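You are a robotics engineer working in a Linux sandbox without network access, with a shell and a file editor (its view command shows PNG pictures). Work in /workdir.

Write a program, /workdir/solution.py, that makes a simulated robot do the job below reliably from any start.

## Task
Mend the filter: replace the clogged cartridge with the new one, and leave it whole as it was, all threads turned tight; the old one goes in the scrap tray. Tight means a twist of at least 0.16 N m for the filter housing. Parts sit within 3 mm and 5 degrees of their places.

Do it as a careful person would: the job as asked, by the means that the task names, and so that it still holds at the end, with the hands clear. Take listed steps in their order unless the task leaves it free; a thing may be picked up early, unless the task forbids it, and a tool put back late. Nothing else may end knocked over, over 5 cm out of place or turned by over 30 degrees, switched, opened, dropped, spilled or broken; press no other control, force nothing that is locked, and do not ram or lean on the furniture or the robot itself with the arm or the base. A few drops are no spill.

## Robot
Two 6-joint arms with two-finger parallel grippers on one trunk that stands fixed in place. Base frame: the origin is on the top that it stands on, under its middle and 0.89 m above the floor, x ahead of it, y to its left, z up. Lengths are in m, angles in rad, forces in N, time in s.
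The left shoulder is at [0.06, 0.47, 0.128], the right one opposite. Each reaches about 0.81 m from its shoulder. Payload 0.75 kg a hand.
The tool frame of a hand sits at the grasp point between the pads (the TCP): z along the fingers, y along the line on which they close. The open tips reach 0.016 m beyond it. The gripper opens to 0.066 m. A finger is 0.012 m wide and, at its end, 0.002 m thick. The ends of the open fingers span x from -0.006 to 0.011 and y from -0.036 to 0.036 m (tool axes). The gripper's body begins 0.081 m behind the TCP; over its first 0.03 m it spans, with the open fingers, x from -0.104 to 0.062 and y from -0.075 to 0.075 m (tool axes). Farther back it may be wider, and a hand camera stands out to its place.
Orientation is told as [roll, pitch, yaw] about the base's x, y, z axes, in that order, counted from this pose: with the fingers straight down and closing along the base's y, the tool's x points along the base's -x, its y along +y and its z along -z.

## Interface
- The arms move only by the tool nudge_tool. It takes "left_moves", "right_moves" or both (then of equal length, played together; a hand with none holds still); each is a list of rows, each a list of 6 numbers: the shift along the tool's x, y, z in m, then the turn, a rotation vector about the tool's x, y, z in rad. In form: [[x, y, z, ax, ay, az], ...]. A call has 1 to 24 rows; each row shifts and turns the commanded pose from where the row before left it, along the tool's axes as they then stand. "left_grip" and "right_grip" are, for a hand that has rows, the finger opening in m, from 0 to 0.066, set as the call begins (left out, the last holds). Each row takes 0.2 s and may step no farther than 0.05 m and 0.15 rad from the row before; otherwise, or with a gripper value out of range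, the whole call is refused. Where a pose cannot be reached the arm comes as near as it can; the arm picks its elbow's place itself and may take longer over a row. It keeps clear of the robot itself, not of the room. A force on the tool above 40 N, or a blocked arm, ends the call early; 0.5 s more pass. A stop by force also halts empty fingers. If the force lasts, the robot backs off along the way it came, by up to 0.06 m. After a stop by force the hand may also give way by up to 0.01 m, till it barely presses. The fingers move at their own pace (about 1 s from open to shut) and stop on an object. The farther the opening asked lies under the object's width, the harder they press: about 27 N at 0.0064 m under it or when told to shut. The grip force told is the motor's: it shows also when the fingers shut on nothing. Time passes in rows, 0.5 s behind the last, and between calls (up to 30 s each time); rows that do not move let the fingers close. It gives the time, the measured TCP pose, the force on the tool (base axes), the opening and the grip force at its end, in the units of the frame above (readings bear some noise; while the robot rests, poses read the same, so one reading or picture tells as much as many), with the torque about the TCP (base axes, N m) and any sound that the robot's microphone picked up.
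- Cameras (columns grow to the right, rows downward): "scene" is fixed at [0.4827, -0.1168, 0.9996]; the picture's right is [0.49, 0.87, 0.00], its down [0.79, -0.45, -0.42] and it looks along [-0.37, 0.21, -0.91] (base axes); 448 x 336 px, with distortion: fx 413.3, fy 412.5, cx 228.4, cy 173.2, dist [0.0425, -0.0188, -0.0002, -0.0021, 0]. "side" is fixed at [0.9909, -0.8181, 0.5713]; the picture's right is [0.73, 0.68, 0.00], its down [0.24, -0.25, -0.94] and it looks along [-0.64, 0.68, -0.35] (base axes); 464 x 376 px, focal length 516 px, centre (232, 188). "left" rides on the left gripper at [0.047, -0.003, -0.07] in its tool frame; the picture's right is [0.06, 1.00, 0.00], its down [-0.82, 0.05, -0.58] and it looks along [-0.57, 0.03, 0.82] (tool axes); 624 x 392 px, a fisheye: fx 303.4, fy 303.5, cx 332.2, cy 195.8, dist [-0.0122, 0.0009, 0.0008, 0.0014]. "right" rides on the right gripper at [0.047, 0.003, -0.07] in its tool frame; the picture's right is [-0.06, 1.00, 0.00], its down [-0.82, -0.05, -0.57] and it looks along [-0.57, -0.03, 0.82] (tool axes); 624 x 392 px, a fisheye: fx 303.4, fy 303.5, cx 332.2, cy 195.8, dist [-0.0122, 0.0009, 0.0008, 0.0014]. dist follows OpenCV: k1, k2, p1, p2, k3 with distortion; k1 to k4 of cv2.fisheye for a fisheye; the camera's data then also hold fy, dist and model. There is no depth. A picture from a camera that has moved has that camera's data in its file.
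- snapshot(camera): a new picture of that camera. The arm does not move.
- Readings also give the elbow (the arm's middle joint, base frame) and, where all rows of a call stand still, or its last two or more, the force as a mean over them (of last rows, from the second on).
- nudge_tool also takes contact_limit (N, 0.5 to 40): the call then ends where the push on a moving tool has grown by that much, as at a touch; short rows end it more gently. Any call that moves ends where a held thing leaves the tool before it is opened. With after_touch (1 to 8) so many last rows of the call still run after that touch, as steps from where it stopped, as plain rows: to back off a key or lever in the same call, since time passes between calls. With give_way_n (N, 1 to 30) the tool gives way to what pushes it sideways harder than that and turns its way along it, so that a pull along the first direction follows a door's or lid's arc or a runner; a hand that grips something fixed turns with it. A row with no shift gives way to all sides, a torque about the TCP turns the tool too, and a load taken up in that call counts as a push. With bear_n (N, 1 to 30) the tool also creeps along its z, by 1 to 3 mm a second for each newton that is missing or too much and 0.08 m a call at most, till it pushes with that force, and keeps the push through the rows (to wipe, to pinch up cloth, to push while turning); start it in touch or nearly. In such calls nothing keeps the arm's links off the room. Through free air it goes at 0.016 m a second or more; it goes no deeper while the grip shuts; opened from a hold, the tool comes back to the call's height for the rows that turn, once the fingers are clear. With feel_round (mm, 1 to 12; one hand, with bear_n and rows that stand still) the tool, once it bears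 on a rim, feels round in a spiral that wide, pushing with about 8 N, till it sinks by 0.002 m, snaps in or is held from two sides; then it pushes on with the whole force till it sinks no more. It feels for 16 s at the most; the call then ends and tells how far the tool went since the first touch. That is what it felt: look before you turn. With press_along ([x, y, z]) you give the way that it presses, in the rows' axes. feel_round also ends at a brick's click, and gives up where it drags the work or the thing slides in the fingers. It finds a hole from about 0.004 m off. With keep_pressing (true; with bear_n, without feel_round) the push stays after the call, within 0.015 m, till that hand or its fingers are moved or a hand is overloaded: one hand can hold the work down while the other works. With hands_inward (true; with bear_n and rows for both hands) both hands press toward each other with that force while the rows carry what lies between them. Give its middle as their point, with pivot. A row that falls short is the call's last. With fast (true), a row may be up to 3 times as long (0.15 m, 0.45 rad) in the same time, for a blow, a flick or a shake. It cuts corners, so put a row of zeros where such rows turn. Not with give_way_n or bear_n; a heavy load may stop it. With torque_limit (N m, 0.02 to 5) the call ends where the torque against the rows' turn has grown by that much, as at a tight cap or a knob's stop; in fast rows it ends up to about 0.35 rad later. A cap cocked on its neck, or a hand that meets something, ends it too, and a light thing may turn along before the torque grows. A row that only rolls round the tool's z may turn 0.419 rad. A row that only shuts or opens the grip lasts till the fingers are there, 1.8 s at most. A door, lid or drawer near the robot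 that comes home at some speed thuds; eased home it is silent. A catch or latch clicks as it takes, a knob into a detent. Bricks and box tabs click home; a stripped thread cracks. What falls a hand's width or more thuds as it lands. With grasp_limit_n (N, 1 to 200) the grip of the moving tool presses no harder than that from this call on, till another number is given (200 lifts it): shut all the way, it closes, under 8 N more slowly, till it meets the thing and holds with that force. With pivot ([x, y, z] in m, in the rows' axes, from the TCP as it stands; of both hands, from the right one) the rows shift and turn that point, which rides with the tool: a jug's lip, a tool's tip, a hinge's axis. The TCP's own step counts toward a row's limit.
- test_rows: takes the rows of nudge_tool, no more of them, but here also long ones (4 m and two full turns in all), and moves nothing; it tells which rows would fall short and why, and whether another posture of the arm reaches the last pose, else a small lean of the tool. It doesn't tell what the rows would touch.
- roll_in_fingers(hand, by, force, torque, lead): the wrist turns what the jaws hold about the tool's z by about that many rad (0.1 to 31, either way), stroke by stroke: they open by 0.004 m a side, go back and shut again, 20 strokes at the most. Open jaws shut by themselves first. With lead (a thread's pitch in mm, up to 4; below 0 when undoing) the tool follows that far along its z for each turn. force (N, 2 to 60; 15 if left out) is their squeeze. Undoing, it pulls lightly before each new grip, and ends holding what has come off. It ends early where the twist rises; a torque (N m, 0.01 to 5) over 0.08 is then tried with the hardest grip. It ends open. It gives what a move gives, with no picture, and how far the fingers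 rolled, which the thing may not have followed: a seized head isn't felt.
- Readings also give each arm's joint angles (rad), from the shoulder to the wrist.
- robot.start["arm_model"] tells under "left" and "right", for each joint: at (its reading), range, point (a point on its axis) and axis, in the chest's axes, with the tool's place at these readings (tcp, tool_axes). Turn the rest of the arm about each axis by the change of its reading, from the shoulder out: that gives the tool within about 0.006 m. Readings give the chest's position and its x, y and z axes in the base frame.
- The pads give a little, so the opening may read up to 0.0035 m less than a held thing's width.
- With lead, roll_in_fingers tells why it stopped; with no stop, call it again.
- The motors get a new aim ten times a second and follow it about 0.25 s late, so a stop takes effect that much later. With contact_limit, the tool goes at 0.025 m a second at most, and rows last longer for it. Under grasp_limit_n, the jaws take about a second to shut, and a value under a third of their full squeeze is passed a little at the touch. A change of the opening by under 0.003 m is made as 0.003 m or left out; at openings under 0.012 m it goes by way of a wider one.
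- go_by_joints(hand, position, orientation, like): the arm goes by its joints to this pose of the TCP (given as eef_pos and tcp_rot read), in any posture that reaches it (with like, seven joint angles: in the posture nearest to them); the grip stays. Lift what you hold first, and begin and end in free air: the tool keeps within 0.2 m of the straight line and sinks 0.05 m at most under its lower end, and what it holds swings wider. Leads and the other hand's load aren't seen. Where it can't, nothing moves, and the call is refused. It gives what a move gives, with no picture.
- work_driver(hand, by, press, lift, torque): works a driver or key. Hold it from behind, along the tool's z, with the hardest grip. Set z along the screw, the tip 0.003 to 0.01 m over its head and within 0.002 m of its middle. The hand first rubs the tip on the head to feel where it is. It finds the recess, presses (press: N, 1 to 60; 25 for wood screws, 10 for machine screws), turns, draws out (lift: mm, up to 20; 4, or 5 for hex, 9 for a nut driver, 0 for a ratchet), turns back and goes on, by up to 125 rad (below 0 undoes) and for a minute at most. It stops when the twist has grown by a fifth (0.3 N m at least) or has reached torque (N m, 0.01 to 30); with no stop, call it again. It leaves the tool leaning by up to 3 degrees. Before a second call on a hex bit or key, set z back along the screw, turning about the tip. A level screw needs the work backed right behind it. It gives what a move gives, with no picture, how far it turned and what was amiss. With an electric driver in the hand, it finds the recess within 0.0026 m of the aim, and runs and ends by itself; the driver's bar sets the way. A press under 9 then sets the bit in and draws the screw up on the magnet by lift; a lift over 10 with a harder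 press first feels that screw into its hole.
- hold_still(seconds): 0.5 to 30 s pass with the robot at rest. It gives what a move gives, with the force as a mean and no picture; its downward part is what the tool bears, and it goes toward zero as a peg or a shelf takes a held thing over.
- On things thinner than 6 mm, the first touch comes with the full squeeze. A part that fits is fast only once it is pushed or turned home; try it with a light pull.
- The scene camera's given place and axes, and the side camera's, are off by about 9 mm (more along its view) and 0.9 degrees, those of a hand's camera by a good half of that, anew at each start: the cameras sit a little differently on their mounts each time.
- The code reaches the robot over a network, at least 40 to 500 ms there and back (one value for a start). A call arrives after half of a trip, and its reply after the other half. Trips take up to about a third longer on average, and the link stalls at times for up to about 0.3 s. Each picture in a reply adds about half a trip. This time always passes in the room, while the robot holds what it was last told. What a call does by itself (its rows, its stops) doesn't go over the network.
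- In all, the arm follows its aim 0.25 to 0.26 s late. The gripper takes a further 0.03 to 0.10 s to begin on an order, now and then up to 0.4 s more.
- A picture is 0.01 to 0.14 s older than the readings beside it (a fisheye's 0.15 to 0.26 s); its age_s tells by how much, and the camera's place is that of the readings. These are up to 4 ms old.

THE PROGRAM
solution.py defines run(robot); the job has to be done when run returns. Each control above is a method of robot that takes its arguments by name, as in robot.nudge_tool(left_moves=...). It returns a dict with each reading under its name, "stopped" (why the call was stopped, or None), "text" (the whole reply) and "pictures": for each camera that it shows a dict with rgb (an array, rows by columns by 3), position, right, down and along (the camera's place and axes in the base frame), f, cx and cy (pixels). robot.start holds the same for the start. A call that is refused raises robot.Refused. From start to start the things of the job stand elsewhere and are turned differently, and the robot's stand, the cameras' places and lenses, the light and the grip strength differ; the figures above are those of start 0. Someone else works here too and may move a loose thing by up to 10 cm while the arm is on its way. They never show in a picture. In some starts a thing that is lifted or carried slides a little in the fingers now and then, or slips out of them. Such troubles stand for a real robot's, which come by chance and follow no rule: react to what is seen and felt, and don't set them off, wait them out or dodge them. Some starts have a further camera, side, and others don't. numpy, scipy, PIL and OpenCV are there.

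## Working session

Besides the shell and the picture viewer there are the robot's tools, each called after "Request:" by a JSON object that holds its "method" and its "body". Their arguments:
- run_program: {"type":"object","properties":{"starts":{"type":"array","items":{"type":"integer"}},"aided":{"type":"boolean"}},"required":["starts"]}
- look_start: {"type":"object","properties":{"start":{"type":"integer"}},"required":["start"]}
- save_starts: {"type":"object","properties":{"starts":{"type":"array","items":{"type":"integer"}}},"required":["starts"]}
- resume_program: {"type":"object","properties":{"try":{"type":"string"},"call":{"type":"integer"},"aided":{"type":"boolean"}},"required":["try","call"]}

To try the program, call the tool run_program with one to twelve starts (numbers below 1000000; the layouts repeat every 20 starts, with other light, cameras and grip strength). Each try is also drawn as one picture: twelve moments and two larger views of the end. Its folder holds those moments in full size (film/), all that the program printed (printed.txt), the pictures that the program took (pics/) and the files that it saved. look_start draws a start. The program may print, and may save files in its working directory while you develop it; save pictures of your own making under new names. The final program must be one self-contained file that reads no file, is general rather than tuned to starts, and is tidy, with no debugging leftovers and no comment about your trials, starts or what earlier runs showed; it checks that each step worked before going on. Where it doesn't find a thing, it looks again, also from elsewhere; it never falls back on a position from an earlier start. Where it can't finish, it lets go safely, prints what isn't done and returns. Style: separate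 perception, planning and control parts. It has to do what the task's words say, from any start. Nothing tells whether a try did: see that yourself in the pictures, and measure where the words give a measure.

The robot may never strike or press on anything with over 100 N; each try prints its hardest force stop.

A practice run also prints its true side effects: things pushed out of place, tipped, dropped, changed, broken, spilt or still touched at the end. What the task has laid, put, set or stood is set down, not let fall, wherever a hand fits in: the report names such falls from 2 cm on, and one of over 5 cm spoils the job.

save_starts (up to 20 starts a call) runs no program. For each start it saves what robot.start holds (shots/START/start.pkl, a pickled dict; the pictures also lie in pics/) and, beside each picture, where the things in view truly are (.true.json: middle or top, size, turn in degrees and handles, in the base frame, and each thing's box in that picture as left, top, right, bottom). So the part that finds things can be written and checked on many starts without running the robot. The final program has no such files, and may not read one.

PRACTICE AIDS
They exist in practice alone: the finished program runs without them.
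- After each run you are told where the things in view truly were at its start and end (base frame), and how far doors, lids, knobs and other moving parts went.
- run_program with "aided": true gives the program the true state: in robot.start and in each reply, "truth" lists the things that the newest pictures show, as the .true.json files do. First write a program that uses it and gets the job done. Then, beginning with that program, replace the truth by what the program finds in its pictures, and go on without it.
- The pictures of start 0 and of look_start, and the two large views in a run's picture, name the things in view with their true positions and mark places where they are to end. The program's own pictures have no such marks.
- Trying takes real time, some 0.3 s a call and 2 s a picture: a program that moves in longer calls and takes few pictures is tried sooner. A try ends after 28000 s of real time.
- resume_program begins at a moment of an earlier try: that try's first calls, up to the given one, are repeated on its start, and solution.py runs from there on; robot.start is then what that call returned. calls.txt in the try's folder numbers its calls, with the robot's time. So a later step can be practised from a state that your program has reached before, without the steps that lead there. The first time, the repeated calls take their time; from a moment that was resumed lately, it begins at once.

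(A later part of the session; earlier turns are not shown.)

Request:
{"method": "run_program", "body": {"starts": [851,852,853,854,855,856,857,858,859,860,862,868], "aided": false}}

```text
start 851: the program ran to its end; ended at 726 s after 400 calls; force stops 0; side effects: none; picture: runs/057_start851/film.png
truly, at the start (base frame, m): water filter base middle [0.186, 0.033, 0.098], turned 81.0 degrees; new cartridge middle [0.125, 0.259, 0.057], turned 80.0 degrees; filter housing middle [0.179, -0.012, 0.093], turned 81.0 degrees; scrap top [0.097, -0.231, 0.004], turned 77.0 degrees; blue saucer tray middle [0.088, 0.265, 0.006], turned 80.0 degrees; scrap tray middle [0.097, -0.231, 0.015], turned 77.0 degrees
truly, at the end (base frame, m): water filter base middle [0.186, 0.033, 0.098], turned 81.0 degrees; new cartridge middle [0.179, -0.012, 0.078], turned 2.0 degrees; filter housing middle [0.179, -0.012, 0.093], turned -153.0 degrees; clogged cartridge middle [0.101, -0.236, 0.057], turned 89.0 degrees; scrap top [0.097, -0.231, 0.004], turned 77.0 degrees; scrap tray middle [0.097, -0.231, 0.015], turned 77.0 degrees; blue saucer tray middle [0.088, 0.265, 0.006], turned 80.0 degrees
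The filter has its new cartridge and is tight; the old one is in the scrap tray.

start 852: the program ran to its end; ended at 645 s after 368 calls; force stops 0; side effects: none; picture: runs/057_start852/film.png
truly, at the start (base frame, m): water filter base middle [0.149, -0.016, 0.098], turned -103.0 degrees; new cartridge middle [0.136, -0.258, 0.057], turned -110.0 degrees; filter housing middle [0.159, 0.029, 0.093], turned -103.0 degrees; scrap top [0.085, 0.258, 0.004], turned -96.0 degrees; water filter leaflet middle [0.461, -0.09, 0.133], turned -111.0 degrees; blue saucer tray middle [0.172, -0.272, 0.006], turned -110.0 degrees; scrap tray middle [0.085, 0.258, 0.015], turned -96.0 degrees
truly, at the end (base frame, m): water filter base middle [0.149, -0.016, 0.098], turned -103.0 degrees; new cartridge middle [0.159, 0.03, 0.078], turned -27.0 degrees; filter housing middle [0.159, 0.029, 0.093], turned 144.0 degrees; clogged cartridge middle [0.085, 0.266, 0.057], turned -113.0 degrees; scrap top [0.085, 0.257, 0.004], turned -96.0 degrees; blue saucer tray middle [0.172, -0.272, 0.006], turned -110.0 degrees; scrap tray middle [0.085, 0.257, 0.015], turned -96.0 degrees
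The filter has its new cartridge and is tight; the old one is in the scrap tray.

start 853: the program ran to its end; ended at 576 s after 359 calls; force stops 0; side effects: none; picture: runs/057_start853/film.png
truly, at the start (base frame, m): water filter base middle [0.158, -0.035, 0.098], turned -108.0 degrees; new cartridge middle [0.081, -0.28, 0.057], turned -74.0 degrees; filter housing middle [0.171, 0.009, 0.093], turned -108.0 degrees; scrap top [0.17, 0.238, 0.004], turned -53.0 degrees; water filter leaflet middle [0.431, 0.035, 0.133], turned -99.0 degrees; scrap tray middle [0.17, 0.238, 0.015], turned -53.0 degrees; blue saucer tray middle [0.117, -0.27, 0.006], turned -74.0 degrees
truly, at the end (base frame, m): water filter base middle [0.157, -0.035, 0.098], turned -108.0 degrees; new cartridge middle [0.171, 0.01, 0.078], turned 3.0 degrees; filter housing middle [0.171, 0.009, 0.093], turned -2.0 degrees; clogged cartridge middle [0.164, 0.22, 0.057], turned -98.0 degrees; scrap top [0.17, 0.238, 0.004], turned -53.0 degrees; scrap tray middle [0.17, 0.238, 0.015], turned -53.0 degrees; blue saucer tray middle [0.117, -0.27, 0.006], turned -74.0 degrees
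The filter has its new cartridge and is tight; the old one is in the scrap tray.

start 854: the program ran to its end; ended at 580 s after 346 calls; force stops 0; side effects: none; picture: runs/057_start854/film.png
truly, at the start (base frame, m): water filter base middle [0.191, -0.007, 0.098], turned -104.0 degrees; new cartridge middle [0.166, -0.229, 0.057], turned -105.0 degrees; filter housing middle [0.202, 0.037, 0.093], turned -104.0 degrees; scrap top [0.157, 0.274, 0.004], turned -96.0 degrees; water filter leaflet middle [0.496, -0.144, 0.133], turned -71.0 degrees; scrap tray middle [0.157, 0.274, 0.015], turned -96.0 degrees; blue saucer tray middle [0.203, -0.239, 0.006], turned -105.0 degrees
truly, at the end (base frame, m): water filter base middle [0.191, -0.007, 0.098], turned -104.0 degrees; new cartridge middle [0.203, 0.038, 0.078], turned -33.0 degrees; filter housing middle [0.202, 0.038, 0.093], turned 21.0 degrees; clogged cartridge middle [0.17, 0.265, 0.057], turned -94.0 degrees; scrap top [0.157, 0.273, 0.004], turned -96.0 degrees; scrap tray middle [0.157, 0.273, 0.015], turned -96.0 degrees; blue saucer tray middle [0.203, -0.239, 0.006], turned -105.0 degrees; water filter leaflet middle [0.496, -0.144, 0.133], turned -71.0 degrees
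The filter has its new cartridge and is tight; the old one is in the scrap tray.

start 855: the program ran to its end; ended at 616 s after 359 calls; force stops 0; side effects: none; picture: runs/057_start855/film.png
truly, at the start (base frame, m): water filter base middle [0.216, -0.019, 0.098], turned -86.0 degrees; new cartridge middle [0.111, -0.263, 0.057], turned -70.0 degrees; filter housing middle [0.212, 0.027, 0.093], turned -86.0 degrees; scrap top [0.173, 0.266, 0.004], turned -91.0 degrees; water filter leaflet middle [0.455, 0.072, 0.133], turned -74.0 degrees; scrap tray middle [0.173, 0.266, 0.015], turned -91.0 degrees; blue saucer tray middle [0.146, -0.25, 0.006], turned -70.0 degrees
truly, at the end (base frame, m): water filter base middle [0.216, -0.019, 0.098], turned -86.0 degrees; new cartridge middle [0.213, 0.027, 0.078], turned 5.0 degrees; filter housing middle [0.212, 0.027, 0.093], turned 33.0 degrees; clogged cartridge middle [0.183, 0.258, 0.057], turned -75.0 degrees; scrap top [0.173, 0.266, 0.004], turned -91.0 degrees; scrap tray middle [0.173, 0.266, 0.015], turned -91.0 degrees; blue saucer tray middle [0.146, -0.25, 0.006], turned -70.0 degrees
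The filter has its new cartridge and is tight; the old one is in the scrap tray.

start 856: the program ran to its end; ended at 557 s after 346 calls; force stops 0; side effects: none; picture: runs/057_start856/film.png
truly, at the start (base frame, m): water filter base middle [0.184, 0.012, 0.098], turned 82.0 degrees; new cartridge middle [0.16, 0.316, 0.057], turned 123.0 degrees; filter housing middle [0.178, -0.033, 0.093], turned 82.0 degrees; scrap top [0.168, -0.267, 0.004], turned 59.0 degrees; scrap tray middle [0.168, -0.267, 0.015], turned 59.0 degrees; blue saucer tray middle [0.128, 0.295, 0.006], turned 123.0 degrees
truly, at the end (base frame, m): water filter base middle [0.184, 0.012, 0.098], turned 82.0 degrees; new cartridge middle [0.178, -0.033, 0.078], turned 47.0 degrees; filter housing middle [0.178, -0.033, 0.093], turned -157.0 degrees; clogged cartridge middle [0.173, -0.263, 0.057], turned 68.0 degrees; scrap top [0.168, -0.267, 0.004], turned 59.0 degrees; scrap tray middle [0.168, -0.267, 0.015], turned 59.0 degrees; blue saucer tray middle [0.128, 0.295, 0.006], turned 123.0 degrees
The filter has its new cartridge and is tight; the old one is in the scrap tray.

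start 857: the program ran to its end; ended at 683 s after 403 calls; force stops 0; side effects: none; picture: runs/057_start857/film.png
truly, at the start (base frame, m): water filter base middle [0.149, -0.063, 0.098], turned -80.0 degrees; new cartridge middle [0.144, -0.287, 0.057], turned -109.0 degrees; filter housing middle [0.142, -0.018, 0.093], turned -80.0 degrees; scrap top [0.156, 0.191, 0.004], turned -77.0 degrees; water filter leaflet middle [0.445, -0.166, 0.133], turned -87.0 degrees; blue saucer tray middle [0.18, -0.299, 0.006], turned -109.0 degrees; scrap tray middle [0.156, 0.191, 0.015], turned -77.0 degrees
truly, at the end (base frame, m): water filter base middle [0.149, -0.063, 0.098], turned -80.0 degrees; new cartridge middle [0.142, -0.017, 0.078], turned -27.0 degrees; filter housing middle [0.142, -0.017, 0.093], turned 57.0 degrees; clogged cartridge middle [0.15, 0.201, 0.057], turned -71.0 degrees; scrap top [0.156, 0.191, 0.004], turned -77.0 degrees; blue saucer tray middle [0.18, -0.299, 0.006], turned -109.0 degrees; water filter leaflet middle [0.445, -0.166, 0.133], turned -87.0 degrees; scrap tray middle [0.156, 0.191, 0.015], turned -77.0 degrees
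The filter has its new cartridge and is tight; the old one is in the scrap tray.

start 858: the program ran to its end; ended at 675 s after 362 calls; force stops 0; side effects: none; picture: runs/057_start858/film.png
truly, at the start (base frame, m): water filter base middle [0.228, -0.016, 0.098], turned -52.0 degrees; new cartridge middle [0.159, -0.273, 0.057], turned -75.0 degrees; filter housing middle [0.199, 0.021, 0.093], turned -52.0 degrees; scrap top [0.113, 0.252, 0.004], turned -125.0 degrees; water filter leaflet middle [0.496, -0.001, 0.133], turned -90.0 degrees; blue saucer tray middle [0.195, -0.263, 0.006], turned -75.0 degrees; scrap tray middle [0.113, 0.252, 0.015], turned -125.0 degrees
truly, at the end (base frame, m): water filter base middle [0.228, -0.016, 0.098], turned -52.0 degrees; new cartridge middle [0.2, 0.02, 0.078], turned -4.0 degrees; filter housing middle [0.199, 0.021, 0.093], turned 79.0 degrees; clogged cartridge middle [0.115, 0.253, 0.057], turned -54.0 degrees; scrap top [0.113, 0.252, 0.004], turned -125.0 degrees; blue saucer tray middle [0.195, -0.263, 0.006], turned -75.0 degrees; scrap tray middle [0.113, 0.252, 0.015], turned -125.0 degrees
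The filter has its new cartridge and is tight; the old one is in the scrap tray.

start 859: the program ran to its end; ended at 650 s after 360 calls; force stops 0; side effects: none; picture: runs/057_start859/film.png
truly, at the start (base frame, m): water filter base middle [0.218, 0.016, 0.098], turned -93.0 degrees; new cartridge middle [0.116, -0.263, 0.057], turned -108.0 degrees; filter housing middle [0.221, 0.062, 0.093], turned -93.0 degrees; scrap top [0.072, 0.267, 0.004], turned -98.0 degrees; water filter leaflet middle [0.465, -0.047, 0.133], turned -94.0 degrees; scrap tray middle [0.072, 0.267, 0.015], turned -98.0 degrees; blue saucer tray middle [0.152, -0.275, 0.006], turned -108.0 degrees
truly, at the end (base frame, m): water filter base middle [0.218, 0.016, 0.098], turned -93.0 degrees; new cartridge middle [0.222, 0.062, 0.078], turned -33.0 degrees; filter housing middle [0.221, 0.062, 0.093], turned 40.0 degrees; clogged cartridge middle [0.066, 0.267, 0.057], turned -118.0 degrees; scrap top [0.072, 0.267, 0.004], turned -98.0 degrees; blue saucer tray middle [0.152, -0.275, 0.006], turned -108.0 degrees; scrap tray middle [0.072, 0.267, 0.015], turned -98.0 degrees
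The filter has its new cartridge and is tight; the old one is in the scrap tray.

start 860: the program ran to its end; ended at 617 s after 383 calls; force stops 0; side effects: none; picture: runs/057_start860/film.png
truly, at the start (base frame, m): water filter base middle [0.204, 0.009, 0.098], turned 99.0 degrees; new cartridge middle [0.124, 0.279, 0.057], turned 98.0 degrees; filter housing middle [0.212, -0.037, 0.093], turned 99.0 degrees; scrap top [0.075, -0.234, 0.004], turned 81.0 degrees; scrap tray middle [0.075, -0.234, 0.015], turned 81.0 degrees; blue saucer tray middle [0.086, 0.273, 0.006], turned 98.0 degrees
truly, at the end (base frame, m): water filter base middle [0.204, 0.009, 0.098], turned 99.0 degrees; new cartridge middle [0.212, -0.037, 0.078], turned 25.0 degrees; filter housing middle [0.212, -0.037, 0.093], turned -17.0 degrees; clogged cartridge middle [0.099, -0.243, 0.057], turned 118.0 degrees; scrap top [0.075, -0.234, 0.004], turned 81.0 degrees; blue saucer tray middle [0.086, 0.273, 0.006], turned 98.0 degrees; scrap tray middle [0.075, -0.234, 0.015], turned 81.0 degrees
The filter has its new cartridge and is tight; the old one is in the scrap tray.

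start 862: the program ran to its end; ended at 625 s after 379 calls; force stops 0; side effects: none; picture: runs/057_start862/film.png
truly, at the start (base frame, m): water filter base middle [0.187, -0.016, 0.098], turned -121.0 degrees; new cartridge middle [0.154, -0.269, 0.057], turned -86.0 degrees; filter housing middle [0.211, 0.023, 0.093], turned -121.0 degrees; scrap top [0.196, 0.263, 0.004], turned -63.0 degrees; water filter leaflet middle [0.471, -0.076, 0.133], turned -79.0 degrees; blue saucer tray middle [0.191, -0.266, 0.006], turned -86.0 degrees; scrap tray middle [0.196, 0.263, 0.015], turned -63.0 degrees
truly, at the end (base frame, m): water filter base middle [0.187, -0.016, 0.098], turned -121.0 degrees; new cartridge middle [0.211, 0.024, 0.078], turned -15.0 degrees; filter housing middle [0.211, 0.024, 0.093], turned 17.0 degrees; clogged cartridge middle [0.177, 0.275, 0.057], turned -108.0 degrees; scrap top [0.196, 0.263, 0.004], turned -63.0 degrees; scrap tray middle [0.196, 0.263, 0.015], turned -63.0 degrees; blue saucer tray middle [0.191, -0.266, 0.006], turned -86.0 degrees
The filter has its new cartridge and is tight; the old one is in the scrap tray.

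start 868: the program ran to its end; ended at 558 s after 352 calls; force stops 0; side effects: none; picture: runs/057_start868/film.png
truly, at the start (base frame, m): water filter base middle [0.262, -0.024, 0.098], turned -82.0 degrees; new cartridge middle [0.155, -0.275, 0.057], turned -120.0 degrees; filter housing middle [0.255, 0.022, 0.093], turned -82.0 degrees; scrap top [0.171, 0.239, 0.004], turned -92.0 degrees; water filter leaflet middle [0.492, -0.077, 0.133], turned -88.0 degrees; blue saucer tray middle [0.188, -0.294, 0.006], turned -120.0 degrees; scrap tray middle [0.171, 0.239, 0.015], turned -92.0 degrees
truly, at the end (base frame, m): water filter base middle [0.262, -0.024, 0.098], turned -82.0 degrees; new cartridge middle [0.255, 0.022, 0.078], turned -54.0 degrees; filter housing middle [0.255, 0.022, 0.093], turned 40.0 degrees; clogged cartridge middle [0.181, 0.223, 0.057], turned -78.0 degrees; scrap top [0.171, 0.239, 0.004], turned -92.0 degrees; blue saucer tray middle [0.188, -0.294, 0.006], turned -120.0 degrees; scrap tray middle [0.171, 0.239, 0.015], turned -92.0 degrees
The filter has its new cartridge and is tight; the old one is in the scrap tray.
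```

```bash
cd /workdir && cmp solution.py dev/solution_057.py && echo same && ls runs/057_start851 && head -5 runs/057_start851/calls.txt && tail -25 runs/057_start851/calls.txt | cut -c1-260 && cat dev/sheet.py && for d in runs/057_start*; do echo $d $(ls $d/pics/*.png | wc -l) $(ls $d/pics/*scene.png | wc -l); done
```

```text
same
calls.txt
film
film.png
pics
printed.txt
solution.py
1 3.7 s nudge_tool
2 8.3 s nudge_tool
3 8.6 s snapshot
4 14.6 s nudge_tool
5 17.7 s nudge_tool
376 682.5 s nudge_tool
377 684.1 s nudge_tool
378 685.6 s nudge_tool
379 687.2 s nudge_tool
380 688.4 s nudge_tool
381 690.7 s nudge_tool
382 691.0 s snapshot
383 693.0 s nudge_tool
384 694.9 s nudge_tool
385 696.5 s nudge_tool
386 698.0 s nudge_tool
387 699.6 s nudge_tool
388 701.2 s nudge_tool
389 702.7 s nudge_tool
390 704.3 s nudge_tool
391 705.7 s nudge_tool
392 707.1 s nudge_tool
393 708.3 s nudge_tool
394 710.5 s nudge_tool
395 710.7 s snapshot
396 712.2 s nudge_tool
397 714.5 s nudge_tool
398 716.7 s nudge_tool
399 722.3 s nudge_tool
400 726.1 s nudge_tool
import sys,glob,json
from PIL import Image, ImageDraw
run,a,b=sys.argv[1],int(sys.argv[2]),int(sys.argv[3])
fs=sorted(glob.glob(f'/workdir/runs/{run}/pics/*.png'))[a:b]
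W,H,C=260,163,7
im=Image.new('RGB',(W*C,H*((len(fs)+C-1)//C)))
for i,f in enumerate(fs):
    p=Image.open(f).resize((W,H)); ImageDraw.Draw(p).text((3,3),f"{a+i} {f.split('/')[-1]}",fill='yellow'); im.paste(p,(i%C*W,i//C*H))
im.save(sys.argv[4] if len(sys.argv)>4 else '/workdir/v/m.png')
runs/057_start851 78 4
runs/057_start852 73 4
runs/057_start853 69 4
runs/057_start854 69 4
runs/057_start855 73 4
runs/057_start856 68 4
runs/057_start857 77 4
runs/057_start858 72 4
runs/057_start859 71 4
runs/057_start860 79 4
runs/057_start862 77 4
runs/057_start868 72 4
```

View /workdir/runs/057_start851/film.png

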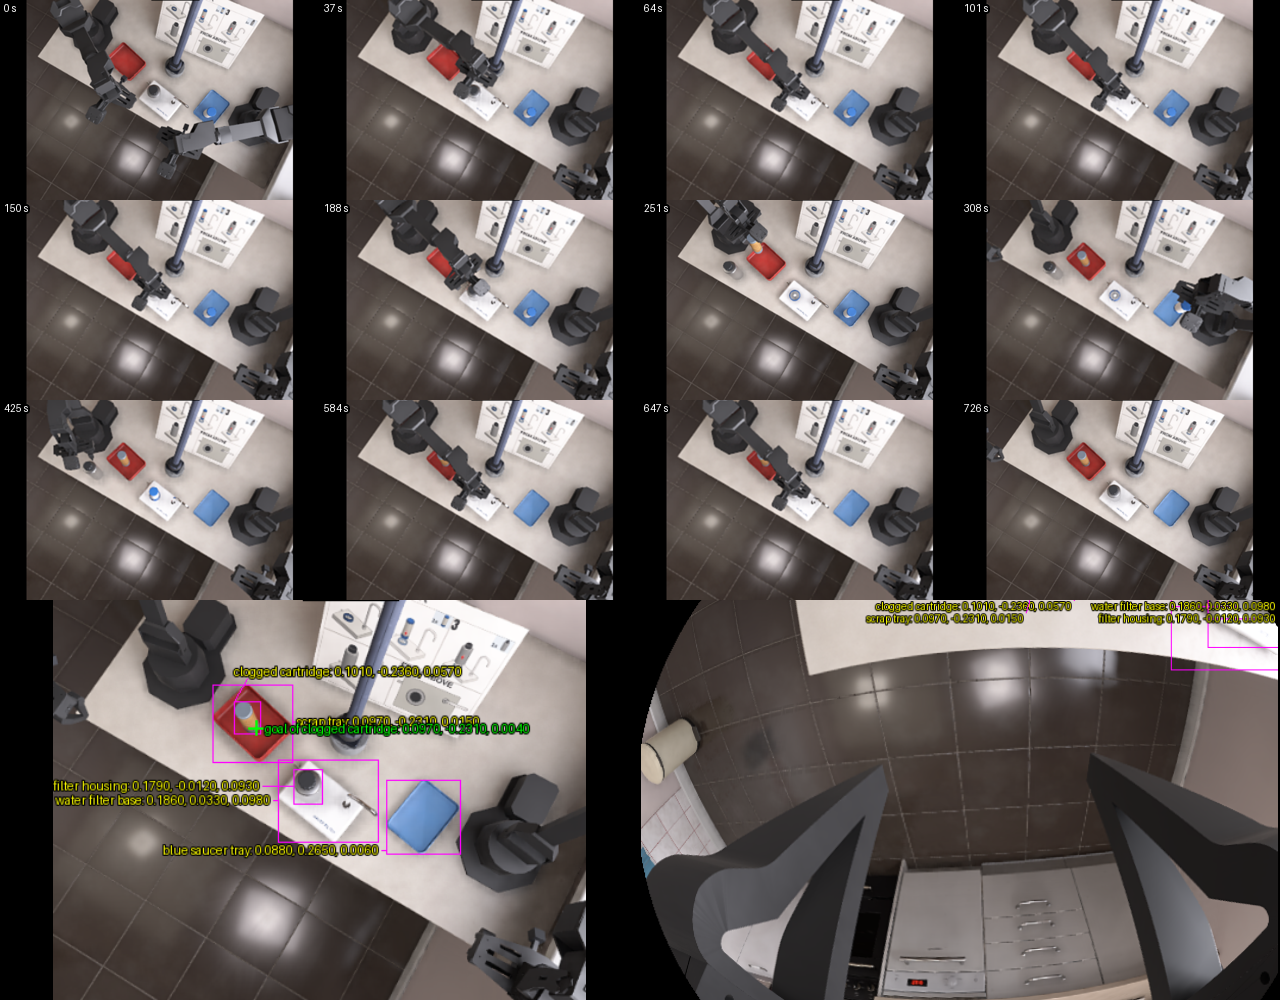

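View /workdir/runs/057_start857/film.png

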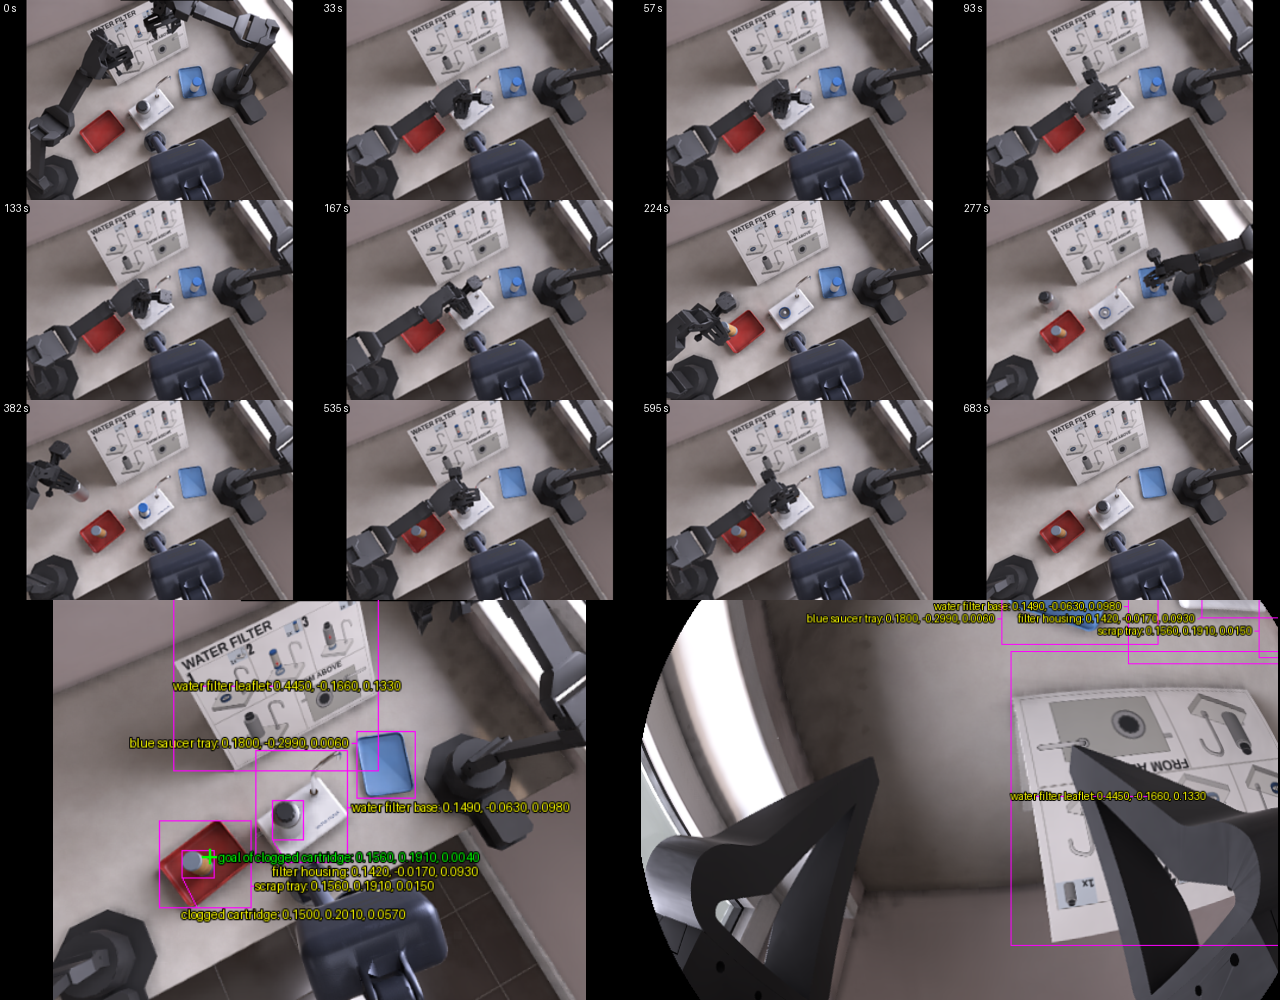

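```bash
cd /workdir && cat src/c_arm.py
```

```text
# ================================================================= control

JOINTS = [0, 1, 3, 4, 5, 6]  # the readings hold a seventh joint that this arm doesn't have
SHOULDER, WRIST = 1, [3, 4]
PLAY = np.array([0.005, 0.009, 0.007, 0.0015, 0.0025, 0.004])  # how far friction lets a joint trail its aim
OFFSET_DOUBT = np.array([0.01, 0.012, 0.015, 0.035, 0.045, 0.03])  # how far a joint may lie from its reading
WRIST_LIMIT, ROLL_LIMIT = 2.13, 3.0
STILL = [0.0] * 6
OPEN = 0.066
FAIR_FIT, NEAR_FIT, GOOD_FIT = 0.33, 0.4, 0.45  # support needed for a hint, for what is closely expected, and else
CLEAR_FIT = 0.6  # support that leaves no doubt
TRUNK_FOOT = 0.095  # what looks like a round part so near the trunk's axis is the trunk's own foot


class Trouble(Exception):
    """A step can't be finished."""


class Slipped(Trouble):
    """The held part has left the fingers."""


@dataclass(frozen=True)
class Sighting:
    """A part's pose in tool axes, and the joints' readings at which it was seen."""
    joints: np.ndarray
    pose: Pose


class Linkage:
    """Where an arm's joints put its tool, and back."""

    def __init__(self, model, chest):
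        self.zero = np.array(model["at"])[JOINTS]
        self.axes = unit(np.array(model["axis"])[JOINTS])
        self.points = np.array(model["point"])[JOINTS] + chest
        self.tcp = np.array(model["tcp"]) + chest
        self.rot = turn(turn_vector(np.transpose(model["tool_axes"])))
        self.shoulder, elbow, wrist = self.points[[1, 2, 4]]
        self.stretch = 0.975 * (np.linalg.norm(elbow - self.shoulder) + np.linalg.norm(wrist - elbow))
        self.hand = np.linalg.norm(self.tcp - wrist)

    def chain(self, joints):
        """The tool's place and axes, and how each joint shifts and turns it."""
        rot, shift, axes, points = np.eye(3), np.zeros(3), [], []
        for axis, point, angle in zip(self.axes, self.points, joints - self.zero):
            axes.append(rot @ axis)
            points.append(rot @ point + shift)
            step = turn(axes[-1] * angle)
            rot, shift = step @ rot, step @ (shift - points[-1]) + points[-1]
        tcp = rot @ self.tcp + shift
        return tcp, rot @ self.rot, np.vstack([np.cross(axes, tcp - points).T, np.transpose(axes)])

    def tool(self, joints):
        return self.chain(joints)[:2]

    def solve(self, pos, rot, joints):
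        for _ in range(30):
            at, axes, slopes = self.chain(joints)
            step = np.linalg.lstsq(slopes, np.r_[pos - at, turn_vector(rot @ axes.T)], rcond=1e-3)[0]
            joints = joints + step / max(1, np.abs(step).max() / 0.3)
            if np.abs(step).max() < 0.002:
                break
        return joints

    def bearing(self, point):
        """The yaw that points from the shoulder to a place."""
        return np.arctan2(point[1] - self.shoulder[1], point[0] - self.shoulder[0])

    def within_reach(self, pos, rot, joints):
        """The joints for a pose, with the fingers leaned outward as far as the arm needs to get there."""
        outward = turn(0.005 * np.cross(heading(self.bearing(pos)), UP))
        for _ in range(240):
            if np.linalg.norm(pos - self.hand * rot[:, 2] - self.shoulder) < self.stretch:
                joints = self.solve(pos, rot, joints)
                if joints[4] < WRIST_LIMIT:
                    return joints
            rot = outward @ rot
        raise Trouble("a place is out of reach")


def unwound(path):
    """The rest of a path of the joints after its start, within the last joint's range. If that joint would
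    wind up but can get there the other way round, it turns so first."""
    start, roll = path[0], path[-1, 5]
    if abs(roll) < 2 * np.pi - ROLL_LIMIT:
        return [np.r_[joints[:5], np.clip(joints[5], -ROLL_LIMIT, ROLL_LIMIT)] for joints in path[1:]]
    roll -= 2 * np.pi * np.sign(roll)
    return [*np.linspace(start, np.r_[start[:5], roll], 48)[1:], *(np.r_[joints[:5], roll] for joints in path[1:])]


class Arm:
    """One arm with its hand and camera. It learns from what the camera sees how far the joints lie from
    their readings, so all places given to it or told by it are true places in the base frame."""

    def __init__(self, robot, side):
        self.robot, self.side = robot, side
        self.linkage = Linkage(robot.start["arm_model"][side], np.array(robot.start["chest position"]))
        self.inward = -np.sign(self.linkage.shoulder[1])
        self.offsets, self.doubt = np.zeros(6), np.diag(OFFSET_DOUBT ** 2)
        self.joints = self.linkage.zero
        self.read(robot.start)
        self.aim, self.lags = self.joints, np.array([-PLAY, PLAY])
        view, (pos, rot) = View(robot.start["pictures"][side]), self.pose()
        self.given_mount = self.mount = (view.origin - pos) @ rot, view.axes @ rot
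        self.seating, self.drags = 0.5, []
        self.shape = self.held = None

    # ---- readings

    def read(self, reply):
        rot = Rotation.from_euler("xyz", reply[self.side + "_tcp_rot"]).as_matrix() @ FINGERS_DOWN
        joints = np.array(reply[self.side + "_joint angles"])[JOINTS]
        joints = self.linkage.solve(np.array(reply[self.side + "_eef_pos"]), rot, joints)
        self.doubt = self.doubt + np.diag(OFFSET_DOUBT ** 2) * 0.1 * np.abs(joints - self.joints)[:5].max()
        self.joints, self.gap = joints, reply[self.side + "_finger_gap"]
        self.torque = np.array(reply[self.side + "_ft_torque"]) @ rot[:, 2]

    def pose(self):
        return self.linkage.tool(self.joints + self.offsets)

    def load(self):
        """Where the held part is."""
        return self.held.out_of(*self.pose())

    def foot(self):
        """Where the held part's lower end is."""
        return self.load().below(self.shape.length)

    def doubts(self):
        """How far the tool's lean and its height may be off."""
        slopes = self.linkage.chain(self.joints)[2]
        spread = np.sqrt(np.diag(slopes @ self.doubt @ slopes.T))
        return spread[3:5].max(), spread[2]

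    # ---- moving

    def send(self, rows, grip=None, **options):
        """Play rows; tell why they were stopped, or None."""
        if grip is not None:
            options[self.side + "_grip"] = float(grip)
        for first in range(0, len(rows), 24):
            self.reply = self.robot.nudge_tool(**{self.side + "_moves": rows[first:first + 24]}, **options)
            self.read(self.reply)
            stopped = self.reply["stopped"] or ("out of reach" if "out of reach" in self.reply["text"] else None)
            if stopped:
                self.aim = self.joints
            if self.held and (self.gap < 0.03 or "left the tool" in str(stopped)):
                raise Slipped(f"the {self.shape.name} has slipped out of the fingers")
            if stopped:
                return stopped
        return None

    def follow(self, path, free=True, **options):
        """Take the joints' readings along a path, each joint led by the lag that it has in the way it goes.
        In free air the lags are learnt, and a stop is a trouble; else tell why it was stopped, or None."""
        start, lag, ways, rows = self.joints, self.aim - self.joints, np.zeros(6, int), []
        at, along = self.linkage.tool(self.aim)
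        for before, joints in zip([start] + path, path):
            ways = np.where(np.abs(joints - before) > 0.0008 / len(path), np.int32(np.sign(joints - before)), ways)
            self.aim = joints + np.choose(ways + 1, [self.lags[0], lag, self.lags[1]])
            to, turned = self.linkage.tool(self.aim)
            row = np.r_[(to - at) @ along, turn_vector(along.T @ turned)]
            parts = int(max(np.linalg.norm(row[:3]) / 0.048, np.linalg.norm(row[3:]) / 0.145)) + 1
            rows += [(row / parts).tolist()] * parts
            at, along = to, turned
        stopped = self.send(rows + [STILL] * 2, **options)
        if free and stopped:
            raise Trouble(f"the {self.side} arm was stopped: {stopped}")
        if free:
            self.learn_lags(ways, np.abs(self.joints - start)[:5].max())
        return stopped

    def learn_lags(self, ways, travel):
        for joint in np.flatnonzero(ways):
            way, lags = int(ways[joint] > 0), self.lags[:, joint]
            miss = self.aim[joint] - self.joints[joint] - lags[way]
            lags[way] += 0.8 * miss
            width = (lags[way] - lags[1 - way] - miss * min(0.8, travel / 0.3)) * ways[joint]
            lags[1 - way] = lags[way] - ways[joint] * np.clip(width, PLAY[joint], 3 * PLAY[joint])

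    def go(self, pos, rot, pace=0.035, **options):
        """Move the tool straight to a pose."""
        start, axes = self.pose()
        way, twist, path = pos - start, turn_vector(rot @ axes.T), [self.joints + self.offsets]
        count = int(np.ceil(1.5 * max(np.linalg.norm(way) / pace, np.linalg.norm(twist) / 0.09))) + 2
        for share in np.arange(1, count + 1) / count:
            share = share ** 2 * (3 - 2 * share)
            path.append(self.linkage.within_reach(start + share * way, turn(share * twist) @ axes, path[-1]))
        return self.follow(unwound(np.array(path) - self.offsets), **options)

    def settle(self, pos, rot, within, pace=0.035):
        """Move the tool to a pose through free air, and again while it falls short."""
        for _ in range(3):
            self.go(pos, rot, pace)
            if np.linalg.norm(self.pose()[0] - pos) < within:
                return

    def swing(self, joints, angles, **options):
        """Turn some joints a little, while friction holds the others."""
        step = np.zeros(6)
        step[joints] = angles
        count = int(np.abs(step).max() / 0.01) + 2
        return self.follow([self.joints + step * (i + 1) / count for i in range(count)], **options)

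    def slopes(self, point):
        """How each joint shifts a point that rides with the tool."""
        pos, _, slopes = self.linkage.chain(self.joints + self.offsets)
        return slopes[:3] + np.cross(slopes[3:].T, point - pos).T

    def landing(self, point, height):
        """Where a point that rides with the tool comes to a height if only the shoulder turns."""
        arc = self.slopes(point)[:, SHOULDER]
        return point + arc * (height - point[2]) / arc[2]

    def trim(self, point, target, within):
        """Bring a point that rides with the tool over a target, with the wrist, which has the least play."""
        for _ in range(4):
            miss = (target - point())[:2]
            if np.linalg.norm(miss) < within:
                return
            self.swing(WRIST, np.clip(np.linalg.solve(self.slopes(point())[:2, WRIST], miss), -0.03, 0.03))

    def dip(self, point, height):
        """Lower a point that rides with the tool to a height or onto what is there, with the shoulder alone."""
        self.swing(SHOULDER, (height - point[2]) / self.slopes(point)[2, SHOULDER], free=False)

    def roll(self, angle, pace=0.3):
        """Turn the tool about its own z; above 0 tightens."""
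        count = int(abs(angle) / pace) + 1
        self.aim = self.aim + np.eye(6)[5] * angle * np.sign(self.linkage.axes[5] @ self.linkage.rot[:, 2])
        self.send([[0.0, 0.0, 0.0, 0.0, 0.0, angle / count]] * count + [STILL] * 2)
        if not self.held:
            self.drags.append(abs(self.torque))

    def twist(self):
        """How hard the hand tightens what it holds, without the wrist's own friction."""
        return -self.torque - np.median(self.drags)

    def grip(self, opening):
        self.shape = self.held = None
        self.send([STILL], opening)

    def carrying(self, foot):
        """The tool's pose that holds its part upright with the lower end at a place. The hand faces away from
        the shoulder; with a part held crosswise it needs more room, and faces ahead."""
        rot = tool_axes(self.linkage.bearing(foot) if self.held.axis[2] < -0.75 else 0.0)
        tilt = np.cross(rot @ self.held.axis, UP)
        rot = turn(unit(tilt + 1e-9) * np.arccos(np.clip(rot[2] @ self.held.axis, -1, 1))) @ rot
        return foot - rot @ self.held.below(self.shape.length), rot

    # ---- looking

    def look(self):
        """A new picture of the hand's camera, with the fingers left out."""
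        picture = self.robot.snapshot(camera=self.side)["pictures"][self.side]
        view, (origin, axes) = View(picture), self.given_mount
        rot = turn(turn_vector(view.axes.T @ axes))
        self.joints = self.linkage.solve(view.origin - rot @ origin, rot, self.joints)
        if self.seating < 0.8 and self.gap > 0.055:
            *mount, seating = seat_camera(View(picture, origin, axes), self.gap)
            if seating > self.seating:
                self.mount, self.seating = mount, seating
        pos, rot = self.pose()
        view = View(picture, pos + rot @ self.mount[0], self.mount[1] @ rot.T)
        hide_fingers(view, pos + finger_outlines(self.gap) @ rot.T)
        return view

    def sight(self, view, shape, top, reach, sure=True):
        """Find a standing part within reach of where its top is expected in the newest view, or None.
        Unless it surely stands upright at that height, it may also lean in the neck or on a rim."""
        lean_doubt, height_doubt = np.add(self.doubts(), [0.01, 0.002 if sure else 0.015])
        found = search(view, shape, Pose(top, UP), reach, lean_doubt, height_doubt)
        if not sure and found.support < CLEAR_FIT:
            leaning = search(view, shape, Pose(top, UP), reach, 0.1, height_doubt)
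            found = leaning if leaning.support > CLEAR_FIT else found
        needed = NEAR_FIT if reach < 0.02 else GOOD_FIT
        if found.support < needed or level_distance(found.top, np.zeros(3)) < TRUNK_FOOT:
            return None
        return Sighting(self.joints, found.into(*self.pose()))

    def place(self, sighting, height=None, offsets=None):
        """Where a sighted part is; if its height is known, where the line of sight meets that."""
        pos, rot = self.linkage.tool(sighting.joints + (self.offsets if offsets is None else offsets))
        pose, eye = sighting.pose.out_of(pos, rot), pos + rot @ self.mount[0]
        if height is None:
            return pose
        return replace(pose, top=eye + (pose.top - eye) * (height - eye[2]) / (pose.top[2] - eye[2]))

    def learn(self, misfit, noise):
        """Change the joints' offsets so that misfit(offsets) shrinks, unless it is too great to believe."""
        miss = misfit(self.offsets)
        slopes = np.transpose([(misfit(self.offsets + 1e-4 * e) - miss) / 1e-4 for e in np.eye(6)])
        weight = np.linalg.inv(slopes @ self.doubt @ slopes.T + noise ** 2 * np.eye(len(miss)))
        if miss @ weight @ miss < 16:
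            gain = self.doubt @ slopes.T @ weight
            self.offsets, self.doubt = self.offsets - gain @ miss, self.doubt - gain @ slopes @ self.doubt

    def learn_from(self, sighting, shape, height, earlier=None):
        """Learn from a part that stands upright, at a known height, and has not moved since an earlier sighting."""
        distance = np.linalg.norm(sighting.pose.top - self.mount[0])
        if shape.body and sighting.pose.support > 0.65:
            self.learn(lambda offsets: self.place(sighting, None, offsets).axis[:2], 0.005 + 0.06 * distance)
        self.learn(lambda offsets: self.place(sighting, None, offsets).top[2:] - height, 0.2 * distance ** 2)
        if earlier:
            self.learn(lambda offsets: (self.place(sighting, height, offsets).top
                                        - self.place(earlier, height, offsets).top)[:2], 0.001)
```

```bash
cd /workdir && cat src/d_handle.py
```

```text
# ============================================= planning: handling one part

PLATE_HEIGHT = 0.025
RIM_HEIGHT = 0.037
TRAY_FLOOR = 0.004
SPOUT_HEIGHT = 0.196
TRAVEL_HEIGHT = 0.25
TRUNK_ROOM = 0.125
END_GRIP = 0.008
GENTLE = 16  # newtons, a little over what the joints' friction adds to the force that is read
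VIEWPOINTS = ((-0.035, 0), (-0.11, 0), (-0.05, 0.08), (-0.05, -0.08), (0.04, 0))  # ahead and aside
VIEWPOINTS_PAST_LOAD = ((-0.045, 0.09), (-0.045, -0.09), (-0.12, 0.09), (-0.12, -0.09))


class Part:
    """What is known of a standing part: its pose, whether it surely stands upright with its top at that
    height, and an arm's last sighting of it there."""

    def __init__(self, shape, top):
        self.shape = shape
        self.move_to(top)

    def move_to(self, top, sure=True):
        self.top, self.axis, self.sure, self.sightings = np.array(top), UP, sure, {}


class Lost(Trouble):
    """A part isn't seen standing anywhere near."""

    def __init__(self, part):
        super().__init__(f"the {part.shape.name} can't be found")
        self.part = part


def in_work_area(arm, places):
    """Which places lie on an arm's own side of the trunk, or just before it."""
    ahead, outward = places[..., 0], -arm.inward * places[..., 1]
    return (ahead > 0.05) & (ahead < 0.34) & (outward > 0.08 - 0.6 * ahead) & (outward < 0.38)


def rolling_range(arm):
    """The places of the counter from which an arm can fetch a part that has rolled away."""
    places = grid([0.23, 0.0, 0.0], 0.6, 0.008)
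    span = level_distance(places, arm.linkage.shoulder)
    return places[(np.abs(places[..., 0] - 0.23) < 0.26) & (span > 0.1) & (span < 0.62)
                  & (level_distance(places, np.zeros(3)) > 0.075)]


def observe(arm, part, reach, view=None):
    """Look for a part near where it was; tell whether it was found, high enough to be standing."""
    height, earlier = part.top[2] if part.sure else None, part.sightings.get(arm.side)
    guess = arm.place(earlier, height).top if earlier else part.top
    sighting = arm.sight(view or arm.look(), part.shape, guess, reach, part.sure)
    if not sighting or arm.place(sighting, height).top[2] < part.shape.length - 0.015:
        return False
    if part.sure:
        arm.learn_from(sighting, part.shape, height, earlier)
    pose = arm.place(sighting, height)
    part.top, part.axis, part.sightings = pose.top, UP if part.sure else pose.axis, {arm.side: sighting}
    return True


def way_to_neck(arm, foot):
    """The way from the housing's foot, held near a place by the other arm, to the neck under it, or None."""
    view = arm.look()
    housing = arm.sight(view, FOOT, foot, 0.04)
    if not housing:
        return None
    hide_part(view, FOOT, arm.place(housing))
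    neck = arm.sight(view, NECK, arm.place(housing).below(foot[2] - RIM_HEIGHT), 0.012)
    return neck and arm.place(neck, RIM_HEIGHT).top - arm.place(housing, foot[2]).top


def travel(arm, pos, rot):
    """Go to a pose over the tops of all things."""
    start, axes = arm.pose()
    if level_distance(start, pos) > 0.03 and start[2] < TRAVEL_HEIGHT - 0.02:
        arm.go(at_height(start, TRAVEL_HEIGHT), axes)
    arm.go(pos, rot)


def rest(arm):
    """Park an arm out of the way of the other one and of the fixed cameras."""
    travel(arm, np.array([0.3, -0.42 * arm.inward, 0.33]), tool_axes(0))


def show_fingertips(arm, place):
    """Show the hand's camera its fingertips against the counter, from more sides if need be."""
    for back, yaw in ((0.04, 1.9), (0.04, 1.3), (0.12, 2.1), (0.12, 1.5), (0.04, 0.7), (0.12, 0.9)):
        if arm.seating >= 0.8:
            return
        over = place - back * heading(arm.linkage.bearing(place))
        travel(arm, at_height(over, TRAVEL_HEIGHT), tool_axes(yaw * arm.inward))
        arm.look()


def spot(arm, part, yaw):
    """Find a part from above, past what the hand holds; where it isn't where it was, look all round."""
    around, level = part.top, arm.foot()[2] if arm.held else TRAVEL_HEIGHT
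    for ahead, aside in VIEWPOINTS_PAST_LOAD if arm.held else VIEWPOINTS:
        over = at_height(around + ahead * heading(yaw) + aside * heading(yaw - arm.inward * np.pi / 2), level)
        if aside and level_distance(over, np.zeros(3)) < TRUNK_ROOM:
            continue
        if arm.held:
            carry(arm, over)
            view = check_load(arm)
        else:
            travel(arm, over, tool_axes(yaw))
            view = arm.look()
        if observe(arm, part, 0.04, view) or observe(arm, part, 0.14, view):
            return
    raise Lost(part)


def centre(arm, part, rot):
    """Bring the open fingers round the top of a part."""
    if np.linalg.norm(arm.pose()[0] - part.top) > 0.0025 or np.linalg.norm(arm.pose()[1] - rot) > 0.02:
        arm.settle(part.top, rot, 0.0025, 0.02)
    arm.trim(lambda: arm.pose()[0], part.top, 0.001)


def straddle(arm, part, yaw, lean):
    """Go down on a part, looking on the way; tell whether it is between the fingers."""
    arm.go(part.top - 0.04 * tool_axes(yaw, 0.4)[:, 2], tool_axes(yaw, lean))
    if not observe(arm, part, 0.025):
        return False
    for _ in range(3):
        centre(arm, part, tool_axes(yaw, lean))
        if not observe(arm, part, 0.015):
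            return False
        if level_distance(arm.pose()[0], part.top) < 0.0015 and abs(arm.pose()[0][2] - part.top[2]) < 0.003:
            break
    return True


def reach_for(arm, part, lean=0.0, yaw=None):
    """Find a part and get it between the fingers, turned to a yaw or else away from the shoulder."""
    def facing():
        return arm.linkage.bearing(part.top) if yaw is None else yaw
    expected = part.top
    for _ in range(2):
        if level_distance(arm.pose()[0], part.top) > 0.03 or not part.sightings:
            spot(arm, part, facing())
        if straddle(arm, part, facing(), lean):
            return
        part.move_to(expected, part.sure)
    raise Lost(part)


def take(arm, part):
    """Shut the fingers on the part between them."""
    held = Pose(part.top, part.axis).into(*arm.pose())
    arm.grip(0)
    arm.shape, arm.held = part.shape, Pose(held.top * [1, 0, 1], unit(held.axis * [1, 0, 1]))
    if not 0.034 < arm.gap < 0.045:
        raise Slipped(f"the fingers have missed the {part.shape.name}")


def follows(arm, rise):
    """Raise or lower the held part a little; tell whether it is free to go."""
    pos, rot = arm.pose()
    arm.go(pos + rise * UP, rot, abs(rise) / 2, free=False)
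    return (arm.pose()[0][2] - pos[2]) / rise > 0.45


def check_load(arm):
    """See how the held part sits in the fingers, and return the view past it."""
    view = arm.look()
    found = search(view, arm.shape, arm.load(), 0.008, 0.03, 0.004)
    if found.support < CLEAR_FIT:
        found = best_fit([found, search_in_fingers(view, arm.shape, *arm.pose())])
    if found.support > GOOD_FIT:
        arm.held = found.into(*arm.pose())
    hide_part(view, arm.shape, arm.load())
    return view


def carry(arm, place, within=0.02, pace=0.035):
    """Hold the part upright with its lower end at a place."""
    arm.settle(*arm.carrying(place), within, pace)


def lower(arm, place, pace=0.005):
    """Take the held part's lower end down to a place, or onto what is in the way; tell how far over it it is."""
    arm.go(*arm.carrying(place), pace, free=False)
    return arm.foot()[2] - place[2]


def open_fingers(arm):
    """Let the held part settle in an eased grip, open the fingers and see that it has come away from both."""
    shape, load = arm.shape, arm.load()
    for _ in range(3):
        arm.grip(min(arm.gap + 0.004, OPEN))
        arm.grip(OPEN)
        found = search(arm.look(), shape, load, 0.02, 0.06, 0.004)
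        if found.support < GOOD_FIT or abs(found.into(*arm.pose()).top[1]) < 0.009:
            return
        arm.grip(0)


def release(arm):
    """Open the hand and raise it off the part."""
    if arm.held and arm.gap > 0.03:
        open_fingers(arm)
    if arm.held or arm.gap < OPEN - 0.002:
        arm.grip(OPEN)
    pos, rot = arm.pose()
    arm.go(pos + 0.04 * UP, rot, 0.02)


def set_down(arm, part, place):
    """Stand the held part on a place, and draw the hand back."""
    carry(arm, at_height(place, arm.foot()[2]))
    carry(arm, place + 0.04 * UP)
    check_load(arm)
    carry(arm, place + 0.012 * UP, 0.004, 0.015)
    if lower(arm, at_height(arm.foot(), place[2] - 0.005)) > 0.013:
        raise Trouble(f"the {part.shape.name} doesn't come to stand")
    part.move_to(at_height(arm.foot(), place[2] + part.shape.length))
    release(arm)
    if not observe(arm, part, 0.02):
        spot(arm, part, arm.linkage.bearing(part.top))


def feel_down(arm, pos, rot):
    """Come down on a pose from over the tops of all things, gently; tell whether the way was free."""
    pos_now, rot_now = arm.pose()
    arm.go(at_height(pos_now, TRAVEL_HEIGHT), rot_now)
    arm.go(at_height(pos, TRAVEL_HEIGHT), rot)
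    arm.go(at_height(pos, TRAVEL_HEIGHT - 0.02), rot)
    stopped = arm.go(pos, rot, 0.01, free=False, contact_limit=GENTLE)
    if stopped and arm.pose()[0][2] > SPOUT_HEIGHT + 0.02:  # so high up, it is the joints' friction that is felt
        stopped = arm.go(pos, rot, 0.01, free=False, contact_limit=1.5 * GENTLE)
    return not stopped


def find_lying(arm, part, lying):
    """The pose of a part that seems to lie at about a pose, or None. Its ends differ most from the side."""
    for close in (False, True):
        middle = lying.below(part.shape.length / 2)
        height = middle[2] + part.shape.length if close else TRAVEL_HEIGHT - 0.025
        bearing = arm.linkage.bearing(middle)
        yaw = bearing + yaw_from(bearing, lying.axis) % np.pi - np.pi / 2
        feel_down(arm, at_height(middle - 0.15 * height * heading(yaw), height), tool_axes(yaw))
        lying = search_lying(arm.look(), part.shape, grid(middle, 0.04, 0.004))
        if lying.support < GOOD_FIT or lying.axis[2] > 0.9:
            return None
    return lying


def grips_on(part, lying):
    """Ways to grip a lying part, best first: how far under its top, and the fingers' lean toward that and aside."""
    leans = (-0.45, 0.0, 0.45) if lying.axis[2] < 0.4 else (0.0, 0.45, -0.45)
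    grips = [(END_GRIP, lean, 0.0) for lean in leans] + [(END_GRIP, leans[0], aside) for aside in (-0.35, 0.35)]
    if part.shape is not HOUSING:
        grips += [(part.shape.length - END_GRIP, 0.45, aside) for aside in (0.0, -0.35, 0.35)]
    return grips


def take_lying(arm, part, lying, depth, lean, aside):
    """Grip a lying part in one of these ways and lift it; tell whether the hand had room for that."""
    yaw = yaw_from(0.0, lying.axis)
    rot = turn(aside * heading(yaw)) @ tool_axes(yaw, lean)
    grasp = lying.below(depth) - 0.004 * rot[:, 2]
    if not feel_down(arm, grasp, rot) and arm.pose()[0][2] > grasp[2] + 0.008:
        return False
    part.top, part.axis = lying.top, lying.axis
    take(arm, part)
    arm.go(at_height(grasp, TRAVEL_HEIGHT), rot, 0.02)
    arm.go(at_height(grasp, TRAVEL_HEIGHT), tool_axes(arm.linkage.bearing(grasp), max(lean, 0)))
    return True


def stand_up(arm, part, lying, place):
    """Stand a lying part on a place. The fingers have to hold its top and lean toward its foot for that; where
    there is no room for it, the part is only laid on the place, to be sought again."""
    grip = next((grip for grip in grips_on(part, lying) if take_lying(arm, part, lying, *grip)), None)
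    if grip is None:
        raise Trouble(f"the {part.shape.name} lies where the hand can't get at it")
    depth, lean, _ = grip
    if depth > END_GRIP or arm.held.axis[2] > -0.25:
        feel_down(arm, place + [0.4 * part.shape.length, 0, part.shape.radius], tool_axes(0, lean))
        release(arm)
        raise Lost(part)
    arm.go(at_height(place, TRAVEL_HEIGHT), tool_axes(0))
    carry(arm, place + 0.08 * UP)
    set_down(arm, part, place)


def let_go(arm, part):
    """Lower what the hand still holds till it stands, open the fingers and note where the part is to be sought."""
    while arm.gap > 0.03 and arm.foot()[2] > -0.005 and follows(arm, -0.012):
        pass
    stayed = level_distance(arm.pose()[0], part.top) < 0.05
    part.move_to(at_height(arm.pose()[0], part.top[2] if stayed else part.shape.length + 0.015), sure=False)
    release(arm)


def needed_lean(arm, pos):
    """How far the fingers have to lean outward to get to a place."""
    bearing = arm.linkage.bearing(pos)
    joints = arm.linkage.within_reach(pos, tool_axes(bearing), arm.joints)
    return np.arcsin(arm.linkage.tool(joints)[1][:, 2] @ heading(bearing))
```

```bash
cd /workdir && for d in runs/057_start*; do python3 - "$d" <<'E'
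import sys,glob,itertools
d=sys.argv[1]
fs=sorted(glob.glob(d+'/pics/*.png'))
seq=[f.split('_')[-1][:-4] for f in fs]
print(d[-3:], ' '.join(f"{k[0].upper() if k in('left','right') else k}{len(list(g))}" for k,g in itertools.groupby(seq)))
E
done; python3 dev/sheet.py 057_start851 0 80 v/m1.png; python3 dev/sheet.py 057_start857 0 80 v/m2.png; python3 dev/sheet.py 057_start860 0 80 v/m3.png; python3 dev/sheet.py 057_start862 0 80 v/m4.png
```

```text
851 L1 R1 scene1 side1 scene1 R28 scene1 R3 scene1 L17 R6 L1 R16
852 L1 R1 scene1 side1 scene1 L28 scene1 L3 scene1 R12 L5 R2 L16
853 L1 R1 scene1 side1 scene1 L25 scene1 L5 scene1 R10 L5 R2 L15
854 L1 R1 scene1 side1 scene1 L26 scene1 L3 scene1 R11 L5 R2 L15
855 L1 R1 scene1 side1 scene1 L25 scene1 L3 scene1 R12 L5 R2 L19
856 L1 R1 scene1 side1 scene1 R26 scene1 R3 scene1 L10 R5 L2 R15
857 L1 R1 scene1 side1 scene1 L27 scene1 L3 scene1 R11 L9 R3 L17
858 L1 R1 scene1 side1 scene1 L30 scene1 L3 scene1 R11 L5 R1 L15
859 L1 R1 scene1 side1 scene1 L26 scene1 L3 scene1 R12 L5 R1 L17
860 L1 R1 scene1 side1 scene1 R32 scene1 R5 scene1 L14 R5 L1 R15
862 L1 R1 scene1 side1 scene1 L32 scene1 L3 scene1 R12 L6 R2 L15
868 L1 R1 scene1 side1 scene1 L29 scene1 L3 scene1 R11 L6 R1 L15
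```

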